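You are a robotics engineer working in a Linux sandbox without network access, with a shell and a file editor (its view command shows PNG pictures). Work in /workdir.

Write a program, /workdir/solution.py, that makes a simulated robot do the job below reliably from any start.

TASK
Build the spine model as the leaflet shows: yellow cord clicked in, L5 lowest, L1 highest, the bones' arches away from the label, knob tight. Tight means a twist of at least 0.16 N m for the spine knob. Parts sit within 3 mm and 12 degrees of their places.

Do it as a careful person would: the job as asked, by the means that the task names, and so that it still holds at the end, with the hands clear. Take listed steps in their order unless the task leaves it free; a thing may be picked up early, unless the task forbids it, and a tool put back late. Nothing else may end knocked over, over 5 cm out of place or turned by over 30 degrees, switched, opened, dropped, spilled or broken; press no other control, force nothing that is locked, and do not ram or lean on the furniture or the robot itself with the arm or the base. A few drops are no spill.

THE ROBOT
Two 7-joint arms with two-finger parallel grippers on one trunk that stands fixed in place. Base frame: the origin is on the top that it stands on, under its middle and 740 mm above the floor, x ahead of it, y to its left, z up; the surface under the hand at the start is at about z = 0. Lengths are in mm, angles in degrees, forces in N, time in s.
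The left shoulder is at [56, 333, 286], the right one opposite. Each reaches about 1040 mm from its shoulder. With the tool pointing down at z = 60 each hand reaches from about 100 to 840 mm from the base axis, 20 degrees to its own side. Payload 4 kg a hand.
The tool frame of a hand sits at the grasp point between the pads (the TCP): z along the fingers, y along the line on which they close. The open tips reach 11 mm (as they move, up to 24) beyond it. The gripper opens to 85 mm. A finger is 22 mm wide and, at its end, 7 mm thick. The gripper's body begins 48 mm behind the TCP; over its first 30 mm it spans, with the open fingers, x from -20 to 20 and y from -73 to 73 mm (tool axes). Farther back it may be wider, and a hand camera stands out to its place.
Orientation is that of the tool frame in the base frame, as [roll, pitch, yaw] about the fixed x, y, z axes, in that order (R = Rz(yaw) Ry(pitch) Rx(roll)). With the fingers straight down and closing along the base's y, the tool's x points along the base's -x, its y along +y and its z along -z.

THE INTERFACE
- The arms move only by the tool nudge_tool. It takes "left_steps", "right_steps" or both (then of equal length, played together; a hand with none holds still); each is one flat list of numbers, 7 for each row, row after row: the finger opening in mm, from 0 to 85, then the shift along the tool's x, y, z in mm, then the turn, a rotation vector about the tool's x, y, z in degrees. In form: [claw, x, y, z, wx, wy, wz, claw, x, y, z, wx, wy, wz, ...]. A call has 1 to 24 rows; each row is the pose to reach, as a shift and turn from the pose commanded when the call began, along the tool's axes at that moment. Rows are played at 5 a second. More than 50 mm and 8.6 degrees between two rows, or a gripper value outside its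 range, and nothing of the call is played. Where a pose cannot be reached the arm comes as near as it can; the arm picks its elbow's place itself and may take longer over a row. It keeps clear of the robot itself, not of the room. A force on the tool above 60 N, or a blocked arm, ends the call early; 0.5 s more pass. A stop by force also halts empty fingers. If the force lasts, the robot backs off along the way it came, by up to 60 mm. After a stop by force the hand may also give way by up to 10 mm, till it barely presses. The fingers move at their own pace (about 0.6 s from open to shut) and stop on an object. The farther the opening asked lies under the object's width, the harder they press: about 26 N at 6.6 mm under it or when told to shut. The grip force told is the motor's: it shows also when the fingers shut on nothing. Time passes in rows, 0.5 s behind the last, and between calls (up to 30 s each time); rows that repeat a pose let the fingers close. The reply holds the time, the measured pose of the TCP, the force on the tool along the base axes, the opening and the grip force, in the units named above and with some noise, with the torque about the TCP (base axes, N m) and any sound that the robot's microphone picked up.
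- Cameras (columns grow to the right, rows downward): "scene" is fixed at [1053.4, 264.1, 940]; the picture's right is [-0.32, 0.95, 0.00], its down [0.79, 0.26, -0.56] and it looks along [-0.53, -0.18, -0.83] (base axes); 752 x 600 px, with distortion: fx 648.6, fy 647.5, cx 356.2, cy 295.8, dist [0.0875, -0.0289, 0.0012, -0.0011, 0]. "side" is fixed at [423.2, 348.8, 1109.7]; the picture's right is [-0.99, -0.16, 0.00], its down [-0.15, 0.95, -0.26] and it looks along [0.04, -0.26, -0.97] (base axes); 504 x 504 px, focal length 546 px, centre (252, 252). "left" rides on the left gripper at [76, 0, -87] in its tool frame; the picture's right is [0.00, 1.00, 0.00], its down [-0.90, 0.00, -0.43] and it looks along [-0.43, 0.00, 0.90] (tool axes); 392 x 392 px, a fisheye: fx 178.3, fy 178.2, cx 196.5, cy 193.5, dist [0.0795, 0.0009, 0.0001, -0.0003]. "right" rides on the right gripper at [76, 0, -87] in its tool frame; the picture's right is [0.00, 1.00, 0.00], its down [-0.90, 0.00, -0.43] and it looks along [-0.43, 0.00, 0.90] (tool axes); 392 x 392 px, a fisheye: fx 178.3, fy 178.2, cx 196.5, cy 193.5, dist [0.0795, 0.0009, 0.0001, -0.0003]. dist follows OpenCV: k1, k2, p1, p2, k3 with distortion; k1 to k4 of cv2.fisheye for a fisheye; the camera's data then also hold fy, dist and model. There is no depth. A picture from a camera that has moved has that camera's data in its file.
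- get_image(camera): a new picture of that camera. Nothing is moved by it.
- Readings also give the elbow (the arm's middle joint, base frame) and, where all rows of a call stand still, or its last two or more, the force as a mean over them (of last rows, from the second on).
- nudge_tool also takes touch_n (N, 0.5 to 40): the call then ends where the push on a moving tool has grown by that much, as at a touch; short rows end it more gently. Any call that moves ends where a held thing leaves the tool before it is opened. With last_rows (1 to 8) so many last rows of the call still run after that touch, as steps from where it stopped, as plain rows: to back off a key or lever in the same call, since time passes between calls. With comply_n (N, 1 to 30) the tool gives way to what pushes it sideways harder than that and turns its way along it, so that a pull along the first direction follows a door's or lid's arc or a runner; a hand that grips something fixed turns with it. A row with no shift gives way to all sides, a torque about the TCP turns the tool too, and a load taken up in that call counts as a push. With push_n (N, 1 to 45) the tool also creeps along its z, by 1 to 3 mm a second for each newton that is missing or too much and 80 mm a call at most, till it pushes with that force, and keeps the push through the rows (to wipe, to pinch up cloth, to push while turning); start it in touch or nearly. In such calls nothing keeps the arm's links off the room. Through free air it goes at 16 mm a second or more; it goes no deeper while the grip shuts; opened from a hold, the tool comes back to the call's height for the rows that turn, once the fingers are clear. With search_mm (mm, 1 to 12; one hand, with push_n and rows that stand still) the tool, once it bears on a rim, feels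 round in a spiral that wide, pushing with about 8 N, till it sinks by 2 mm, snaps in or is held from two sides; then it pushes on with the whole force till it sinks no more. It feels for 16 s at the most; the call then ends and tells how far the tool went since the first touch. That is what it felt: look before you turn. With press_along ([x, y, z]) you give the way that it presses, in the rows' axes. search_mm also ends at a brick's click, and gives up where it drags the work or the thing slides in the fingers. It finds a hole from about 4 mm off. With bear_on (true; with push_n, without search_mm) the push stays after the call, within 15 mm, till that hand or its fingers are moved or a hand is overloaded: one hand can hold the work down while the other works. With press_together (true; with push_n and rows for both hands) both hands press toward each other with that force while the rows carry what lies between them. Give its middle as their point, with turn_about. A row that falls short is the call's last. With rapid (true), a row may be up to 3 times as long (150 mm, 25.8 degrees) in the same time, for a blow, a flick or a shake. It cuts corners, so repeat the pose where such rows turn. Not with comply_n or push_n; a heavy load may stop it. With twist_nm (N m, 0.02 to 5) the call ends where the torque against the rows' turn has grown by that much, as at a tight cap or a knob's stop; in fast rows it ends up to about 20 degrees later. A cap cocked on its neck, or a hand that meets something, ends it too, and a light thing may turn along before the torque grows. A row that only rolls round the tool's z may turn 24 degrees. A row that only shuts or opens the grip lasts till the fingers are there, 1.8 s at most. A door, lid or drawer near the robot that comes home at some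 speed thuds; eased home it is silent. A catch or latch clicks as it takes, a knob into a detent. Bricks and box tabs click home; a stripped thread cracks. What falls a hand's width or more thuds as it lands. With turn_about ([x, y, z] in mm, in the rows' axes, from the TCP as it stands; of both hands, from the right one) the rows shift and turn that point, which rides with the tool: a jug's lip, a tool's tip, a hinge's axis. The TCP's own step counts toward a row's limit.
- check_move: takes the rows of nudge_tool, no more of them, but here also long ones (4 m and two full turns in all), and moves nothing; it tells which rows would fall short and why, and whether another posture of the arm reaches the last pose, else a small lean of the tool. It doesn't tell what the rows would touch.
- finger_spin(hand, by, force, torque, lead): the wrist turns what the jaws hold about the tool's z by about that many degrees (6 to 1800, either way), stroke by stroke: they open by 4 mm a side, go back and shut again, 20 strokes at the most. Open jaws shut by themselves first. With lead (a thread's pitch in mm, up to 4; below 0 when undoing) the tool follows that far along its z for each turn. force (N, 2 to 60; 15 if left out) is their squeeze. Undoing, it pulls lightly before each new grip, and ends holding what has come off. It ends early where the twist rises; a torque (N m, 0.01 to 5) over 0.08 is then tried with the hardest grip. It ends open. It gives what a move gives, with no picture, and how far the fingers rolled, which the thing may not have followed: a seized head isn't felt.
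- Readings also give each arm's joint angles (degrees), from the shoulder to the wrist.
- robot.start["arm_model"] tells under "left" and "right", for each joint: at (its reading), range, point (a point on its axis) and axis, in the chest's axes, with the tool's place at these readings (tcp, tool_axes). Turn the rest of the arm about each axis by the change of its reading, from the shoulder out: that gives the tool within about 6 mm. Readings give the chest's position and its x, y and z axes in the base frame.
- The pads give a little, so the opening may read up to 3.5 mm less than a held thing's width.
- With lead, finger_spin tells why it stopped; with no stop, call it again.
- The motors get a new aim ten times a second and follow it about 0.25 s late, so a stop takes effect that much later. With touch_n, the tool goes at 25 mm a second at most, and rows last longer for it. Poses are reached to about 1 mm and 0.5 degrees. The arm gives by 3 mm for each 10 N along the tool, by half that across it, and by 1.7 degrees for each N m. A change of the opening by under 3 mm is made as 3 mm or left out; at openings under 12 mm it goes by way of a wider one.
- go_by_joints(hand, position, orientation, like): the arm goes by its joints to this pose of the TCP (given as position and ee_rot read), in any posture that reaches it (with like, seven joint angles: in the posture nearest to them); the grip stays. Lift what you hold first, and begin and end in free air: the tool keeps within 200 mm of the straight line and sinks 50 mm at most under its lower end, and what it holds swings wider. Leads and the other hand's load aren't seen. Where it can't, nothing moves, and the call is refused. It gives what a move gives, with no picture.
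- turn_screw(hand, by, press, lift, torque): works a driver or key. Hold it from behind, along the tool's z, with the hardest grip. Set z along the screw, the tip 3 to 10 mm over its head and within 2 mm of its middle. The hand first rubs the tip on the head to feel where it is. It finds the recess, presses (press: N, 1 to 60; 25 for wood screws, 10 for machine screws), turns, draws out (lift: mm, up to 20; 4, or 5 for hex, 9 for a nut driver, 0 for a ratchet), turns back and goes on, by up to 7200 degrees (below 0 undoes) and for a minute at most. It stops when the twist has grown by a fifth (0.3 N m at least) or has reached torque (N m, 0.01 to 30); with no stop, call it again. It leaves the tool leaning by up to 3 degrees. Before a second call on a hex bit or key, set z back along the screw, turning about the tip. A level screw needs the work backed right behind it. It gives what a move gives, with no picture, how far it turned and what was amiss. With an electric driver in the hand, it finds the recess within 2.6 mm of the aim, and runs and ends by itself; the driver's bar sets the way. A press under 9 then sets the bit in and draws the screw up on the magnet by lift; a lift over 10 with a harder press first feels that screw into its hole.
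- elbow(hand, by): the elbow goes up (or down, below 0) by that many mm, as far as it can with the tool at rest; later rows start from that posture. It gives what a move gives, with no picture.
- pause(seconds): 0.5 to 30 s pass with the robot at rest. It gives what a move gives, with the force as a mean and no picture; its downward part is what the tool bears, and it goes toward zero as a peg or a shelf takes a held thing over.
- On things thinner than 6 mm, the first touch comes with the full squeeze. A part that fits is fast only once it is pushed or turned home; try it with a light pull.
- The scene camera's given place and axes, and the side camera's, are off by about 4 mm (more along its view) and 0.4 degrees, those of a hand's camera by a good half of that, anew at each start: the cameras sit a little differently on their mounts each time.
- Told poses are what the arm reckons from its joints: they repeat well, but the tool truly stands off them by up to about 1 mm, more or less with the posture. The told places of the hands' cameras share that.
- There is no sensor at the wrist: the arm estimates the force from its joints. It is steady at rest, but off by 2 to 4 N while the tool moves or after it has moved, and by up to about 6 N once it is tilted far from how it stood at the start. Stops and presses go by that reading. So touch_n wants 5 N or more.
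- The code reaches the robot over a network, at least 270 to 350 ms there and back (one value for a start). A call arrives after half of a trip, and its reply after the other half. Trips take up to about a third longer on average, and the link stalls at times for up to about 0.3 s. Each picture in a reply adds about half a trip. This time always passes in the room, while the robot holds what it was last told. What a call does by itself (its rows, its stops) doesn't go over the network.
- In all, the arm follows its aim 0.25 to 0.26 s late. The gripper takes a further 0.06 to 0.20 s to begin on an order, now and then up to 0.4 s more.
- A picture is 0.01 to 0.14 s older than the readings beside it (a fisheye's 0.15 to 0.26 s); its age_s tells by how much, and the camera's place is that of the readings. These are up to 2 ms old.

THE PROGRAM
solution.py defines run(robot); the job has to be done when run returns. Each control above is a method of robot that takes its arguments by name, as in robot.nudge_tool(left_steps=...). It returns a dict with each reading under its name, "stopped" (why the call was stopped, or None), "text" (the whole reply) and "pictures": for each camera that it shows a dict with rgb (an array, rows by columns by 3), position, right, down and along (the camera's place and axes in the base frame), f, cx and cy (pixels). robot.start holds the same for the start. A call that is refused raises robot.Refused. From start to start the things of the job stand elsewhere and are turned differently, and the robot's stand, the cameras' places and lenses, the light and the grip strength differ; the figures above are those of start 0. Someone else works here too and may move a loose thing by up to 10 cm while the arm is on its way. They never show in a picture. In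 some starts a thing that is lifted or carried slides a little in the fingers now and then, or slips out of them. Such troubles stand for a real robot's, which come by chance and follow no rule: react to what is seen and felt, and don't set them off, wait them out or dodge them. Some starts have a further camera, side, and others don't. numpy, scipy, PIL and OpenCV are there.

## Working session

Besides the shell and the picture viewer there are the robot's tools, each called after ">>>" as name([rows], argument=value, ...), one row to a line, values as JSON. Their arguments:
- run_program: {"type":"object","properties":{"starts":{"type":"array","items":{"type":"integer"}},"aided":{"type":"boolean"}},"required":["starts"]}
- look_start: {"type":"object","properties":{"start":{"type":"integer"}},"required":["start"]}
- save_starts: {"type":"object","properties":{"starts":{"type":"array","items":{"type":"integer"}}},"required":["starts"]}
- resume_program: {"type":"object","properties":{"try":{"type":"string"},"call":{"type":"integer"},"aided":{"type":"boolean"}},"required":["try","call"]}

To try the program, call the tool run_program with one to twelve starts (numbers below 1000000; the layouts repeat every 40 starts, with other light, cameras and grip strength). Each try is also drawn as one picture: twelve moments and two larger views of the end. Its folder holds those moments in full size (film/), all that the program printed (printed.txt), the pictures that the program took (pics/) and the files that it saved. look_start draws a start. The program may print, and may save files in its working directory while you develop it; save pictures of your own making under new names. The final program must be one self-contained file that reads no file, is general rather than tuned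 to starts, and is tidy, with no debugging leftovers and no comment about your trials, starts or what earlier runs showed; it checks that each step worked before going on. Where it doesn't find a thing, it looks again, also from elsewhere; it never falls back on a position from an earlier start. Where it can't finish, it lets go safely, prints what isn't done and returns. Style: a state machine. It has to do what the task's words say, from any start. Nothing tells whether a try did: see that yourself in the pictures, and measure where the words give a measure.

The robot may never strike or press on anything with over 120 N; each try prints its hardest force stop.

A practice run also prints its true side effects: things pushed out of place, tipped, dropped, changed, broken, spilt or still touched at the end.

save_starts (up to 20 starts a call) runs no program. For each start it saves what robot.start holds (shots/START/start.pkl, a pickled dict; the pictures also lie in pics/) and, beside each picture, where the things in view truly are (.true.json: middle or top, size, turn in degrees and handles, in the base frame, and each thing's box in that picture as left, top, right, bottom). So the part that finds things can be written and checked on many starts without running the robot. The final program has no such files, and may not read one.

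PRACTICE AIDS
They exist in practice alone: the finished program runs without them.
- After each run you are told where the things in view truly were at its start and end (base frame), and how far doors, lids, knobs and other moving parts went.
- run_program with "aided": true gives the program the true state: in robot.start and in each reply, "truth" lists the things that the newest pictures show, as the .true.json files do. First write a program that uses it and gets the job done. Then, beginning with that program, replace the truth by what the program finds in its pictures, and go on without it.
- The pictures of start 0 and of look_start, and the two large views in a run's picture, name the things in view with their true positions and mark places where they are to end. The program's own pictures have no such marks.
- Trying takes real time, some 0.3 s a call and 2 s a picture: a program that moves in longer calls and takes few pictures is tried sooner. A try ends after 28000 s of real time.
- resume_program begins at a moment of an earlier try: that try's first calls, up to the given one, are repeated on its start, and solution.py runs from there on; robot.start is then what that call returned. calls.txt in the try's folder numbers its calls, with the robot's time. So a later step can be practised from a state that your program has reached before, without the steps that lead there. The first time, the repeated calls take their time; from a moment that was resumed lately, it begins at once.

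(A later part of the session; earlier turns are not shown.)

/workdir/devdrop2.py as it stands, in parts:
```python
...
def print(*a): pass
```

```bash
cd /workdir; python - <<'E'
from PIL import Image
import glob
ds=sorted(glob.glob('runs/050_start*'))
import os
print(os.listdir(ds[0]+'/film'))
W=Image.new('RGB',(5*330,2*330))
for i,d in enumerate(ds):
    fs=sorted(f for f in glob.glob(d+'/film/*'))
    sc=[f for f in fs if 'scene' in f] or fs
    im=Image.open(sc[-1]); print(d,sc[-1],im.size)
    w,h=im.size
    W.paste(im.crop((int(w*.25),int(h*.08),int(w*.25)+330,int(h*.08)+330)),((i%5)*330,(i//5)*330))
W.save('ends050.png')
E
cmp solution.py runs/050_start124465/solution.py && echo same; sed -n 1480,1965p solution.py
```

```text
['06_365s.png', '11_1173s.png', '09_870s.png', '02_91s.png', '00_0s.png', '05_290s.png', '01_50s.png', '07_513s.png', '04_208s.png', '08_703s.png', '03_134s.png', '10_1027s.png']
runs/050_start12021 runs/050_start12021/film/11_1173s.png (640, 400)
runs/050_start124465 runs/050_start124465/film/11_1152s.png (640, 400)
runs/050_start162626 runs/050_start162626/film/11_1010s.png (640, 400)
runs/050_start247827 runs/050_start247827/film/11_1068s.png (640, 400)
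runs/050_start353028 runs/050_start353028/film/11_1035s.png (640, 400)
runs/050_start36822 runs/050_start36822/film/11_952s.png (640, 400)
runs/050_start488229 runs/050_start488229/film/11_1087s.png (640, 400)
runs/050_start614230 runs/050_start614230/film/11_934s.png (640, 400)
runs/050_start72063 runs/050_start72063/film/11_916s.png (640, 400)
runs/050_start89904 runs/050_start89904/film/11_951s.png (640, 400)
same
                Pose([650, 100, 305], 165, -25), Pose([420, -50, 330], 90)]
FURTHER_POSES = [Pose([330, -60, 330], 0), Pose([400, 230, 330], 0), Pose([430, 220, 330], 270),
                 Pose([660, 250, 320], 180, -30), Pose([560, -30, 330], 140, -20)]
OFFSETS = [(0, 0), (0, 0), (0, 1), (0, -1), (1.8, 0), (-1.8, 0), (0, 2), (0, -2),
           (2, 1.3), (-2, -1.3), (2, -1.3), (-2, 1.3)]
WIGGLES = [(0, 0, 0), (0, 0, 4), (0, 0, -4), (0, 0.8, 0), (0, -0.8, 0), (1.2, 0, 0), (-1.2, 0, 0)]
LOWEST_HAND = 198.0         # any lower, and the stud meets the gripper's body
TWIST = 0.25                # N m: well over tight, and short of turning the stand
PATIENCE = 8                # setbacks allowed for one part


class State(Enum):
    UNFOLD = auto()
    SURVEY = auto()
    CHOOSE = auto()
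    CALIBRATE = auto()
    APPROACH = auto()
    PICK = auto()
    CARRY = auto()
    SET_DOWN = auto()
    TURN_OVER = auto()
    THREAD = auto()
    PLUG_IN = auto()
    PUT_ON_KNOB = auto()
    TIGHTEN = auto()
    CHECK = auto()
    RECOVER = auto()
    GIVE_UP = auto()
    FINISH = auto()
    END = auto()


class Job:
    """The state machine. Each state is the method of its name, which returns the next state."""

    def __init__(self, robot):
        self.robot = robot
        self.arms = [Arm(robot, "left"), Arm(robot, "right")]
        self.layout = Layout()
        self.plan = self.hold = self.failed = None
        self.setbacks = self.choices = 0
        self.screwed = 0.0
        self.reviewed = self.tight = self.wrong_end = False

    def run(self):
        state = State.UNFOLD
        while state is not State.END:
            try:
                state = getattr(self, state.name.lower())()
            except (Setback, self.robot.Refused, ValueError, IndexError) as setback:
                print(f"Setback in {state.name.lower()}: {setback}.")
                self.setbacks, self.failed = self.setbacks + 1, state
                if state in (State.GIVE_UP, State.FINISH):
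                    state = State.FINISH if state is State.GIVE_UP else State.END
                else:
                    state = State.RECOVER if self.setbacks <= PATIENCE else State.GIVE_UP

    # States

    def unfold(self):
        """Brings both arms into their working posture, the right one out of the way."""
        left, right = self.arms
        for arm in self.arms:
            arm.move(line(arm.pose, arm.pose.level(HIGH_Z)))
        right.unfold(right.parking)
        right.parked = True
        left.unfold(SURVEY_POSES[0].level(HIGH_Z))
        return State.SURVEY

    def survey(self):
        """Looks over the whole table, and from further places while something is missing."""
        self.arm.withdraw()
        layout, arm = self.layout, self.use(self.arms[0])
        wanted, stand = STEPS[len(layout.built):], None
        pictures = [] if layout.trouble is None else self.look_around(layout.trouble, 75)
        for count, pose in enumerate(SURVEY_POSES + FURTHER_POSES, 1):
            arm.travel(arm.wound(pose), opening=85)
            pictures.append(arm.look())
            if count >= len(SURVEY_POSES) + min(len(layout.ghosts) // 2 * 3, len(FURTHER_POSES)):
                stand = stand or find_stand(pictures, layout.stand)
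                layout.loose = find_parts(pictures, wanted, stand, layout.ghosts, layout.trouble) if stand else []
                if stand and len(layout.loose) == len(wanted):
                    break
        if stand is None:
            raise Setback("the stand and its label are not to be seen")
        score, leaflet = find_leaflet(pictures)
        layout.stand, layout.leaflet = stand, leaflet if score > 0.55 else layout.leaflet
        for thing in layout.loose:
            if thing.shape is CORD and thing.place.p[2] == CORD_IN_BLOCK:
                layout.block = Place(at(thing.place.p, 0))
        layout.bare = find_bare(pictures, layout.loose)
        return State.CHOOSE

    def choose(self):
        """Takes the leaflet's next part, and finds an arm, a grip and a way for it."""
        layout = self.layout
        if len(layout.built) == len(STEPS):
            return State.FINISH
        shape = STEPS[len(layout.built)]
        things = [thing for thing in layout.loose if thing.shape.name == shape.name]
        self.choices += 1
        if self.choices > 2 * PATIENCE:
            raise Setback(f"no headway with the {shape.name}")
        self.arm.withdraw()
        for plan in options(layout, self.arms, things):
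            if self.has_way(plan):
                self.plan = plan
                return State.APPROACH if plan.arm.calibrated else State.CALIBRATE
        raise Setback(f"the {shape.name} is {'out of reach' if things else 'not to be seen'}")

    def calibrate(self):
        """Finds how the camera sits on the hand, from pictures of the same things from several sides."""
        layout, arm, pictures = self.layout, self.arm, []
        poses = next((views for views in close_views(layout, arm)
                      if arm.can(arm.route(arm.pose, views[0]) + views)), [])
        if poses:
            arm.travel(arm.above(poses[0]), opening=85)
            pictures.append(arm.look())
            if not self.undisturbed(pictures[0], poses[0].p):
                return State.SURVEY
            for pose in poses + [arm.above(poses[-1])]:
                arm.move(line(arm.pose, pose))
                pictures.append(arm.look())
        else:
            pictures += self.look_around(self.plan.thing.centre(), 0)
        pictures += self.look_around(layout.stand.p, 0)
        stand = Thing(STAND, layout.stand)
        marks = [thing for thing in layout.loose if thing.shape is not CORD and not thing.raised]
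        arm.mount = find_mount(pictures, [stand] + marks, arm.mount)
        arm.calibrated, layout.stand = True, stand.place
        return State.CHOOSE

    def approach(self):
        """Goes to the part, looking on the way whether all is still where it was."""
        plan, arm, thing = self.plan, self.arm, self.plan.thing
        hover = plan.grasp.back(HOVER)
        arm.travel(arm.above(hover), opening=85)
        if not self.undisturbed(arm.look(), thing.centre()):
            return State.SURVEY
        arm.move(line(arm.pose, hover))
        arm.mend_drift(0.8)
        picture = arm.look()
        fit = measure(picture, thing)
        if fit and thing.shape in VERTEBRAE and not thing.raised:
            levels = [shape for shape in VERTEBRAE if shape not in self.layout.built]
            if min(levels, key=lambda shape: colour_misfit(picture, shape, fit.place)) is not thing.shape:
                raise Setback(f"this is not the {thing.shape.name}")
        if self.layout.trouble is not None and thing.shape in OVERTURNED and not thing.raised:
            found = find_overturned(picture, thing, fit)
            if found is not None:
                print(f"The {thing.shape.name} has overturned.")
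                thing.shape, thing.place = found.shape, found.place
                return State.CHOOSE
        if fit is None:
            self.layout.ghosts.append(thing.centre())
            raise Setback(f"the {thing.shape.name} is not where it was")
        shift, period = apart(fit.place.p, thing.place.p), 360 if thing.fallen else thing.shape.period
        turned = wrap(fit.place.yaw - thing.place.yaw, period) if period else 0.0
        thing.place = Place(fit.place.p, R=turn("z", turned) @ thing.place.R)
        clear = hand_gap(plan.grasp, plan.grip.opening, self.layout.obstacles(thing)) > -2
        as_planned = shift < 8 and abs(turned) < 10 and abs(plan.grasp.yaw - hover.yaw) < 20
        return State.PICK if clear and as_planned else State.CHOOSE

    def pick(self):
        """Closes on the part and lifts it."""
        plan, arm, thing = self.plan, self.arm, self.plan.thing
        grasp = plan.grasp
        above = grasp.back(HOVER - 2)
        self.layout.failed_grasps.append(grasp)
        way = line(arm.pose, above, 5) + [above] + line(above, grasp.moved(-RAISED_SLACK * thing.raised * UP), 5)
        if not arm.follow(way, opening=plan.grip.opening, touch_n=9):
            if (grasp.p - arm.measured()[0]) @ grasp.R[:, 2] > 3:
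                raise Setback(f"the hand met something at the {thing.shape.name}")
            arm.go(arm.pose.back(1.0))
        width = arm.grip(0)
        if not plan.grip.holds(width):
            raise Setback(f"the grip on the {thing.shape.name} is {width:.1f} mm wide")
        self.layout.failed_grasps.pop()
        self.hold = thing.place.within(*arm.measured())
        self.hold.p[1] = thing.place.within(grasp.p, grasp.R).p[1]
        self.bring(line(arm.pose, grasp.moved(LIFT * UP), 15))
        return State.CARRY

    def carry(self):
        """Takes the held part along the planned way."""
        plan = self.plan
        self.bring(line(self.arm.pose, plan.way_out[1]) + plan.way_out[2:])
        if plan.fetch or plan.thing.shape.overturned:
            return State.SET_DOWN if plan.fetch else State.TURN_OVER
        return {CORD: State.PLUG_IN, KNOB: State.PUT_ON_KNOB}.get(plan.thing.shape, State.THREAD)

    def set_down(self):
        """Puts the held part on the table."""
        plan, arm = self.plan, self.arm
        arm.go(arm.pose.moved((0.5 - LIFT) * UP), step=5, touch_n=8)
        self.check_grip()
        place = self.held()
        if place.p[2] > 14 + plan.thing.place.p[2] and self.setbacks <= PATIENCE:
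            self.layout.bare &= np.linalg.norm(TABLE - at(place.p, 0), axis=2) > 100
            raise Setback(f"something is in the way of setting the {plan.thing.shape.name} down")
        self.let_go(plan.grip.opening)
        plan.thing.place = plan.thing.laid(place(plan.thing.middle), place.yaw + 180 * self.wrong_end)
        self.wrong_end = False
        arm.move(line(arm.pose, arm.pose.back(HOVER)))
        return State.CHOOSE

    def turn_over(self):
        """Sets the overturned part down so that it tips onto its base. The next near look tells whether it has."""
        plan, arm = self.plan, self.arm
        over, down, away = tipping(plan, arm.pose.moved(-LIFT * UP))
        self.bring(line(arm.pose, over))
        arm.go(down, step=5, touch_n=8)
        self.check_grip()
        if plan.thing.shape is SIDELONG_SACRUM:
            self.let_go(plan.grip.opening)
        arm.go(arm.pose.moved(away.p - down.p), step=5, touch_n=30)
        self.let_go(plan.grip.opening)
        self.layout.trouble = at(arm.pose.p, 0)
        return State.SURVEY

    def thread(self):
        """Brings the part's hole over the stud and lowers it, trying a little aside where it lands on the stud."""
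        for x, y in OFFSETS:
            target = self.touch_stud(self.layout.stand.R @ [x, y, 0])
            foot = self.held().p[2]
            if foot > STAND.stud_top - 7:
                self.hold.p[2] += foot - STAND.stud_top
            elif self.slide_on(target):
                self.let_go(self.plan.grip.width + 10)
                return State.CHECK
            self.raise_to(OVER_STUD)
        raise Setback(f"the {self.plan.thing.shape.name} does not go onto the rod")

    def plug_in(self):
        """Pushes the cord into the sacrum's socket until it snaps in."""
        layout, arm, pushes = self.layout, self.arm, 0
        for attempt, (x, y) in enumerate(OFFSETS):
            beside = layout.stand(SACRUM.socket + [18, 6, 0])
            self.bring(line(arm.pose, arm.pose.moved(at(beside - self.held().p, 0)), 20))
            sacrum = Fit(self.sight(), SACRUM, layout.on_stand(STAND.height), ON_TABLE * [[0.2], [0.2], [0.5]])
            target = Place(sacrum.place(SACRUM.socket + [x, y, 0]), self.held().yaw)
            self.bring(line(arm.pose, self.aim(target, SOCKET_TOP + 10), 15))
            arm.mend_drift(0.8)
            foot = self.lower(target, CORD_SEAT - 2, step=2, touch=8)
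            if foot < SOCKET_TOP - 5 + min(attempt, 4):
                pushes += 1
                arm.go(arm.pose.moved(-14 * UP), step=1, touch_n=24)
                if "snap" in arm.reply["text"]:
                    self.let_go(30)
                    return State.CHECK
            self.raise_to(SOCKET_TOP + 16)
            if pushes == 2 and self.plan.thing.fallen:
                self.wrong_end = True
                break
        raise Setback("the cord does not snap in")

    def put_on_knob(self):
        """Learns the stud's height with the knob's flat underside, then lets the knob sink onto the stud."""
        arm = self.arm
        for side in (1, -1, 1):
            self.touch_stud(4.5 * side * arm.R[:, 1])
            self.hold.p[2] += self.held().p[2] - STAND.stud_top
            self.raise_to(OVER_STUD)
            self.touch_stud(np.zeros(3))
            if self.held().p[2] > STAND.stud_top - 3.5:
                arm.follow([arm.pose] * 2, search_mm=4, push_n=8)
                arm.adopt()
                self.check_grip()
            aside = at(self.held().p - self.layout.stand.p, 0)
            if np.linalg.norm(aside) > 3:
                self.bring(line(arm.pose, arm.pose.moved(aside * (1.5 / np.linalg.norm(aside) - 1)), 2))
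            if abs(self.held().p[2] - KNOB_START) < 2.2:
                self.let_go(self.plan.grip.opening)
                self.screwed = 0.0
                return State.TIGHTEN
            self.raise_to(OVER_STUD + 5)
        raise Setback("the knob does not go onto the stud")

    def tighten(self):
        """Spins the knob down a little at a time, keeping the hand level with it, until it is tight twice running."""
        arm, grip, rises = self.arm, self.plan.grip, 0
        facing = arm.pose.yaw - grip.yaw - self.layout.stand.yaw
        pose = arm.wound(grip.pose(self.layout.on_stand(KNOB_START, turned=facing)))
        if np.linalg.norm(pose.p - arm.pose.p) > 15:
            arm.travel(pose.back(20), opening=grip.opening)
        arm.go(pose, step=4, touch_n=8)
        for _ in range(18):
            height = pose.p[2] - self.screwed
            if abs(arm.pose.p[2] - height) > 1.5:
                arm.go(arm.pose.level(height), step=2, touch_n=8)
            stop = arm.spin(40 if rises else 270, lead=PITCH, torque=TWIST, force=15)["stopped"] or ""
            self.screwed = min(self.screwed + PITCH * abs(arm.reply.get("fingers rolled", 0)) / 360, KNOB_TRAVEL)
            if "nothing" in stop:
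                break
            rises = rises + 1 if "twist" in stop else 0
            if rises == 2:
                self.tight = True
                self.layout.stand = Place(at(arm.pose.p, 0), self.layout.stand.yaw)
                return State.CHECK
        raise Setback("the knob does not get tight")

    def check(self):
        """Looks whether the part has come to rest in its place."""
        layout, arm, thing = self.layout, self.arm, self.plan.thing
        arm.rise()
        for yaw in arm.pose.yaw + arm.sign * np.array([0, 70, 140]) * (1 if arm.roll(arm.pose) < 170 else -1):
            arm.travel(arm.above(Pose(layout.stand.p - 50 * heading(yaw), yaw)), opening=85)
            if is_seated(arm.look(), thing.shape, layout.next_place()):
                if thing.shape is KNOB and not self.tight:
                    return State.TIGHTEN
                layout.loose.remove(thing)
                layout.built.append(thing.shape)
                self.setbacks, self.choices, self.reviewed = 0, 0, False
                layout.ghosts, layout.trouble = [], None
                return State.CHOOSE
        raise Setback(f"the {thing.shape.name} is not in its place")

    def recover(self):
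        """Gets the hand free, setting down what it still holds, and looks afresh: first at the rod, if it was there."""
        layout = self.layout
        if self.failed not in (State.UNFOLD, State.SURVEY, State.CHOOSE, State.CALIBRATE, State.RECOVER):
            layout.trouble = at(self.arm.pose.p, 0)
        if self.failed in (State.THREAD, State.PLUG_IN, State.PUT_ON_KNOB) and self.hold and self.setbacks > 1:
            self.arm.calibrated = False
        if self.find_room():
            return State.CARRY
        if self.failed is State.CARRY:
            at_rod = self.plan.thing.shape is not CORD and apart(layout.trouble, layout.stand.p) < 30
        else:
            at_rod = self.failed in (State.THREAD, State.PUT_ON_KNOB, State.TIGHTEN)
        return State.CHECK if at_rod else State.SURVEY

    def give_up(self):
        """Sets down what the hand still holds."""
        if self.find_room():
            self.carry()
            self.set_down()
        return State.FINISH

    def finish(self):
        """Tells what is left undone and takes the hand away."""
        left = ", ".join(shape.name for shape in STEPS[len(self.layout.built):])
        print(f"Not done: {left}." if left else "The spine model is built.")
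        if self.hold is not None:
            self.arm.go(self.arm.pose.moved(-self.held().p[2] * UP), step=5, touch_n=8)
            self.let_go(self.plan.grip.opening)
        self.arm.withdraw()
        self.arm.park()
        return State.END

    # Moving and holding

    def use(self, arm):
        """Gives the table to this arm."""
        for other in self.arms:
            if other is not arm:
                other.park()
        self.arm = arm
        return arm

    def has_way(self, plan):
        """Whether the arm can follow a clear way to the part and on with it. The plan keeps the way on."""
        arm, way_in = plan.arm, plan.way_in(self.layout)
        if way_in and self.use(arm).can(way_in):
            for plan.way_out in plan.ways_out(self.layout, self.arms, plan.grasp.moved(LIFT * UP)):
                if arm.can(way_in + plan.way_out):
                    return True
        return False

    def held(self):
        return self.hold.carried(*self.arm.measured())

    def aim(self, target, z):
        """The tool pose that has the held part upright over the target, with its foot at z."""
        pose = pose_like(np.zeros(3), target.R @ self.hold.R.T, self.arm.pose.yaw)
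        return pose.moved(at(target.p, z) - pose.R @ self.hold.p)

    def bring(self, path):
        arrived = self.arm.follow(path)
        self.check_grip()
        if not arrived:
            raise Setback(f"the {self.plan.thing.shape.name} did not get where it was sent")

    def lower(self, target, z, step, touch):
        """Lowers the held part until its foot is at z or it touches. Returns the foot's height."""
        foot = self.held().p[2]
        self.arm.follow(line(self.arm.pose, self.aim(target, foot), step)
                        + line(self.aim(target, foot), self.aim(target, z), step), touch_n=touch)
        self.check_grip()
        return self.held().p[2]

    def raise_to(self, z):
        self.bring(line(self.arm.pose, self.arm.pose.moved((z - self.held().p[2]) * UP), 8))

    def touch_stud(self, aside):
        """Lowers the held part onto the stud, or that far aside of it. Returns the place aimed at."""
        self.sight()
        arm, stand, period, yaw = self.arm, self.layout.stand, self.plan.thing.shape.period, self.held().yaw
        target = Place(stand.p + aside, yaw - (wrap(yaw - stand.yaw, period) if period else 0.0))
        self.bring(line(arm.pose, self.aim(target, OVER_STUD - 5), 15))
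        arm.mend_drift(0.8)
        self.lower(target, STAND.stud_top - (14 if self.plan.thing.shape is KNOB else 10), step=2, touch=7)
        return target

    def slide_on(self, target):
        """Takes a part that is on the stud down the rod as far as the hand can go, with a wiggle where it catches."""
        depth = max(self.layout.seat() + 0.5, LOWEST_HAND - self.arm.measured()[0][2] + self.held().p[2])
        for x, y, turned in WIGGLES:
            foot = self.lower(Place(target([x, y, 0]), target.yaw + turned), depth, step=4, touch=10)
            if foot < max(depth + 3.5, STAND.shoulder - 8):
                return True
            self.raise_to(foot + 4)
        return False

    def check_grip(self):
        if not self.plan.grip.holds(self.arm.width()) or "left the tool" in self.arm.reply["text"]:
            self.hold = None
            raise Setback(f"the {self.plan.thing.shape.name} has slipped from the fingers")

    def let_go(self, opening):
        self.arm.grip(opening)
        self.hold = None

    def find_room(self):
        """Raises the hand. Where it holds a part, plans a way to a free spot for it and returns True."""
        arm, plan = self.arm, self.plan
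        if self.hold is None:
            if arm.opening == 0 and arm.width() > 1:
                arm.grip(min(arm.width() + 10, 85))
            arm.rise()
            return False
        arm.rise()
        self.check_grip()
        plan.fetch = True
        for plan.way_out in plan.ways_out(self.layout, self.arms, arm.pose):
            if arm.can(plan.way_out):
                return True
        plan.way_out = [arm.pose] + arm.route(arm.pose, plan.grasp.moved(LIFT * UP))
        return True

    # Looking

    def look_around(self, spot, distance):
        """Pictures of a spot from up to three sides, taken from travel height."""
        arm, pictures = self.arm, []
        for roll in (40, 160, 280):
            yaw = bearing(spot - arm.shoulder) + arm.sign * roll
            pose = arm.above(Pose(spot - distance * heading(yaw), yaw))
            way = arm.route(arm.pose, pose)
            if path_gap(arm, way[len(way) // 2:], 85, self.layout.obstacles()) > 0 and arm.can(way):
                arm.travel(pose, opening=85)
                pictures.append(arm.look())
        return pictures

    def sight(self):
        """Measures the stand, and how the part lies in the fingers, in one picture."""
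        arm, layout, shape = self.arm, self.layout, self.plan.thing.shape
        picture = arm.look()
        if not self.plan.thing.fallen:
            stand, confirmed = measure_stand(picture, layout.stand)
            if stand is None:
                raise Setback("the stand is not where it was")
            if confirmed or apart(stand.p, layout.stand.p) > 1.5:
                layout.stand = stand
        p, R = arm.measured()
        self.hold = measure_hold(picture, shape, self.held(), p, R)
        return picture

    def undisturbed(self, picture, spot):
        """Whether the tall things, and all things near the spot, are still where they were seen."""
        layout = self.layout
        for thing in [] if self.reviewed else layout.loose + [Thing(STAND, layout.stand)]:
            centre, tall = thing.centre(), layout.obstacles(thing)
            near = apart(centre, spot) < (330 if thing.shape in (STAND, CORD) else 200)
            if near and shows(picture, thing.shape, centre):
                hidden = point_gap(np.linspace(centre, picture.position, 30), tall[tall[:, 2] > 60]) < 12
                if (thing.shape is STAND or not hidden) and measure(picture, thing) is None:
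                    print(f"The {thing.shape.name} seems to have been moved.")
                    self.reviewed = True
                    return False
        return True


def run(robot):
    Job(robot).run()
```

View /workdir/ends050.png

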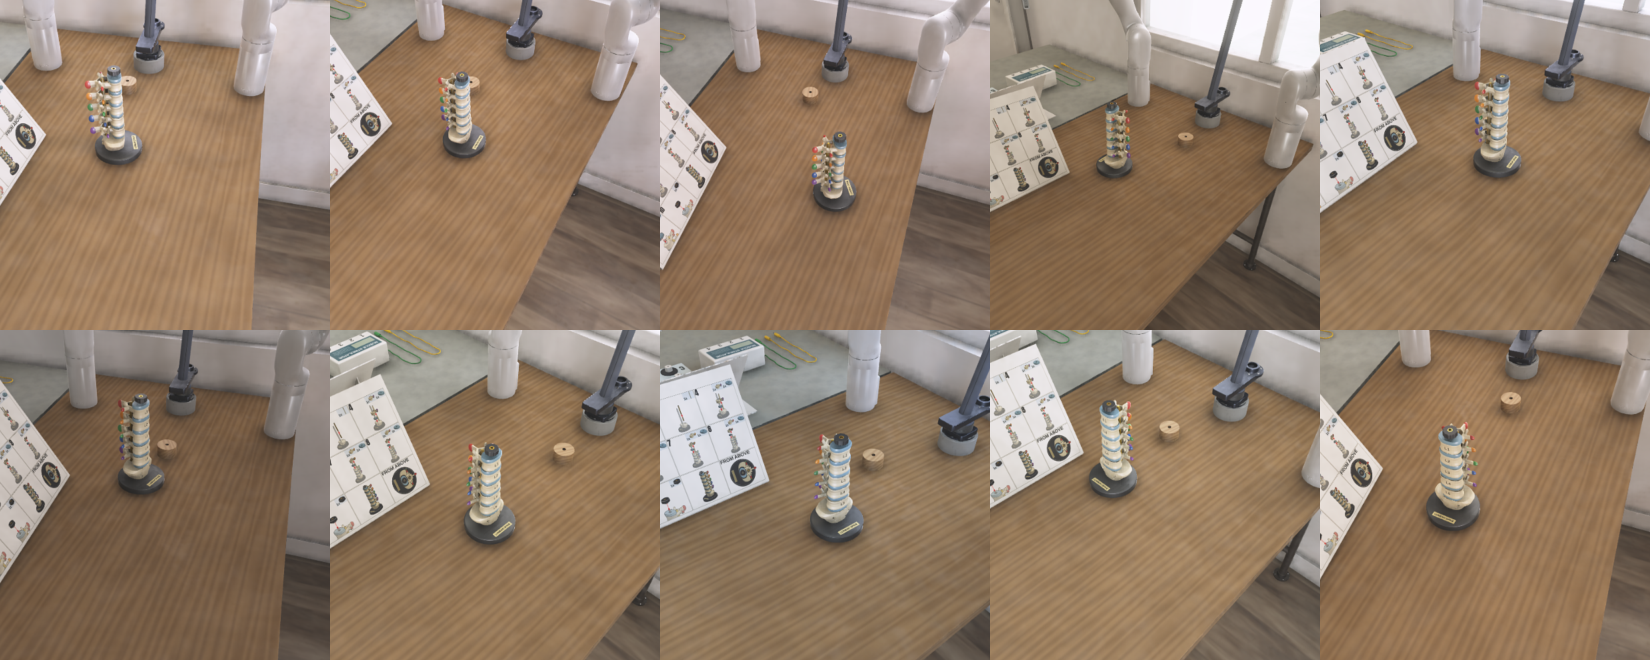

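```bash
cd /workdir; python - <<'E'
import numpy as np
# start: stand (x, y, yaw), then L5..L1 (x, y, yaw), from the reported true end places
T={12021:[(425,12,-159),(436,-10,-154),(434,-11,-160),(433,-12,-162),(434,-12,-160),(434,-12,-160)],
36822:[(434,-3,162),(427,-27,163),(426,-27,162),(428,-28,165),(424,-27,157),(426,-28,162)],
72063:[(444,-47,90),(419,-48,91),(419,-48,93),(419,-48,90),(419,-48,90),(419,-48,91)],
89904:[(596,10,83),(572,15,78),(571,13,83),(571,15,79),(570,13,84),(570,14,83)],
124465:[(469,44,-175),(471,19,-176),(472,19,-175),(471,19,-176),(472,19,-175),(472,19,-175)],
162626:[(532,163,-148),(546,142,-147),(547,142,-146),(547,141,-148),(546,141,-148),(546,141,-148)],
247827:[(474,-65,3),(471,-40,7),(472,-40,4),(472,-39,3),(472,-40,3),(472,-39,4)],
353028:[(436,33,-173),(436,9,-178),(437,8,-178),(437,8,-177),(439,8,-173),(439,8,-173)],
488229:[(508,27,178),(507,2,177),(507,2,179),(508,1,-179),(507,1,178),(507,1,178)],
614230:[(467,32,178),(467,7,178),(464,7,173),(464,7,173),(467,6,179),(467,6,179)]}
off=[24.7,25.0,25.3,25.5,25.7]
d=lambda a:np.array([-np.sin(np.radians(a)),np.cos(np.radians(a))])
for s,(st,*v) in T.items():
    c=np.array(st[:2],float)
    hole=[np.linalg.norm(np.array(p[:2])-o*d(p[2])-c) for p,o in zip(v,off)]
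    mid=[np.linalg.norm(np.array(p[:2])-o*d(st[2])-c) for p,o in zip(v,off)]
    yaw=[abs((p[2]-st[2]+180)%360-180) for p in v]
    print(s,'hole off rod %.1f mm, middle off %.1f mm, turned %d deg'%(max(hole),max(mid),max(yaw)))
E
grep -n "#" solution.py | grep -i "start\b\|trial\|run \|try\b\|earlier" ; grep -n "^import\|^from" solution.py
```

```text
12021 hole off rod 0.7 mm, middle off 2.4 mm, turned 5 deg
36822 hole off rod 0.8 mm, middle off 2.1 mm, turned 5 deg
72063 hole off rod 1.1 mm, middle off 1.2 mm, turned 3 deg
89904 hole off rod 1.0 mm, middle off 2.1 mm, turned 5 deg
124465 hole off rod 1.0 mm, middle off 1.0 mm, turned 1 deg
162626 hole off rod 1.7 mm, middle off 1.8 mm, turned 2 deg
247827 hole off rod 1.0 mm, middle off 1.7 mm, turned 4 deg
353028 hole off rod 1.1 mm, middle off 3.1 mm, turned 5 deg
488229 hole off rod 0.8 mm, middle off 1.1 mm, turned 3 deg
614230 hole off rod 0.9 mm, middle off 2.1 mm, turned 5 deg
739:KNOB_START = 236.2          # the knob's underside where its thread begins to take
2:from contextlib import suppress
3:from enum import Enum, auto
4:from itertools import islice, product
6:import cv2
7:import numpy as np
8:from scipy import ndimage
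9:from scipy.optimize import linear_sum_assignment, minimize
10:from scipy.spatial import cKDTree, distance
11:from scipy.spatial.transform import Rotation
```

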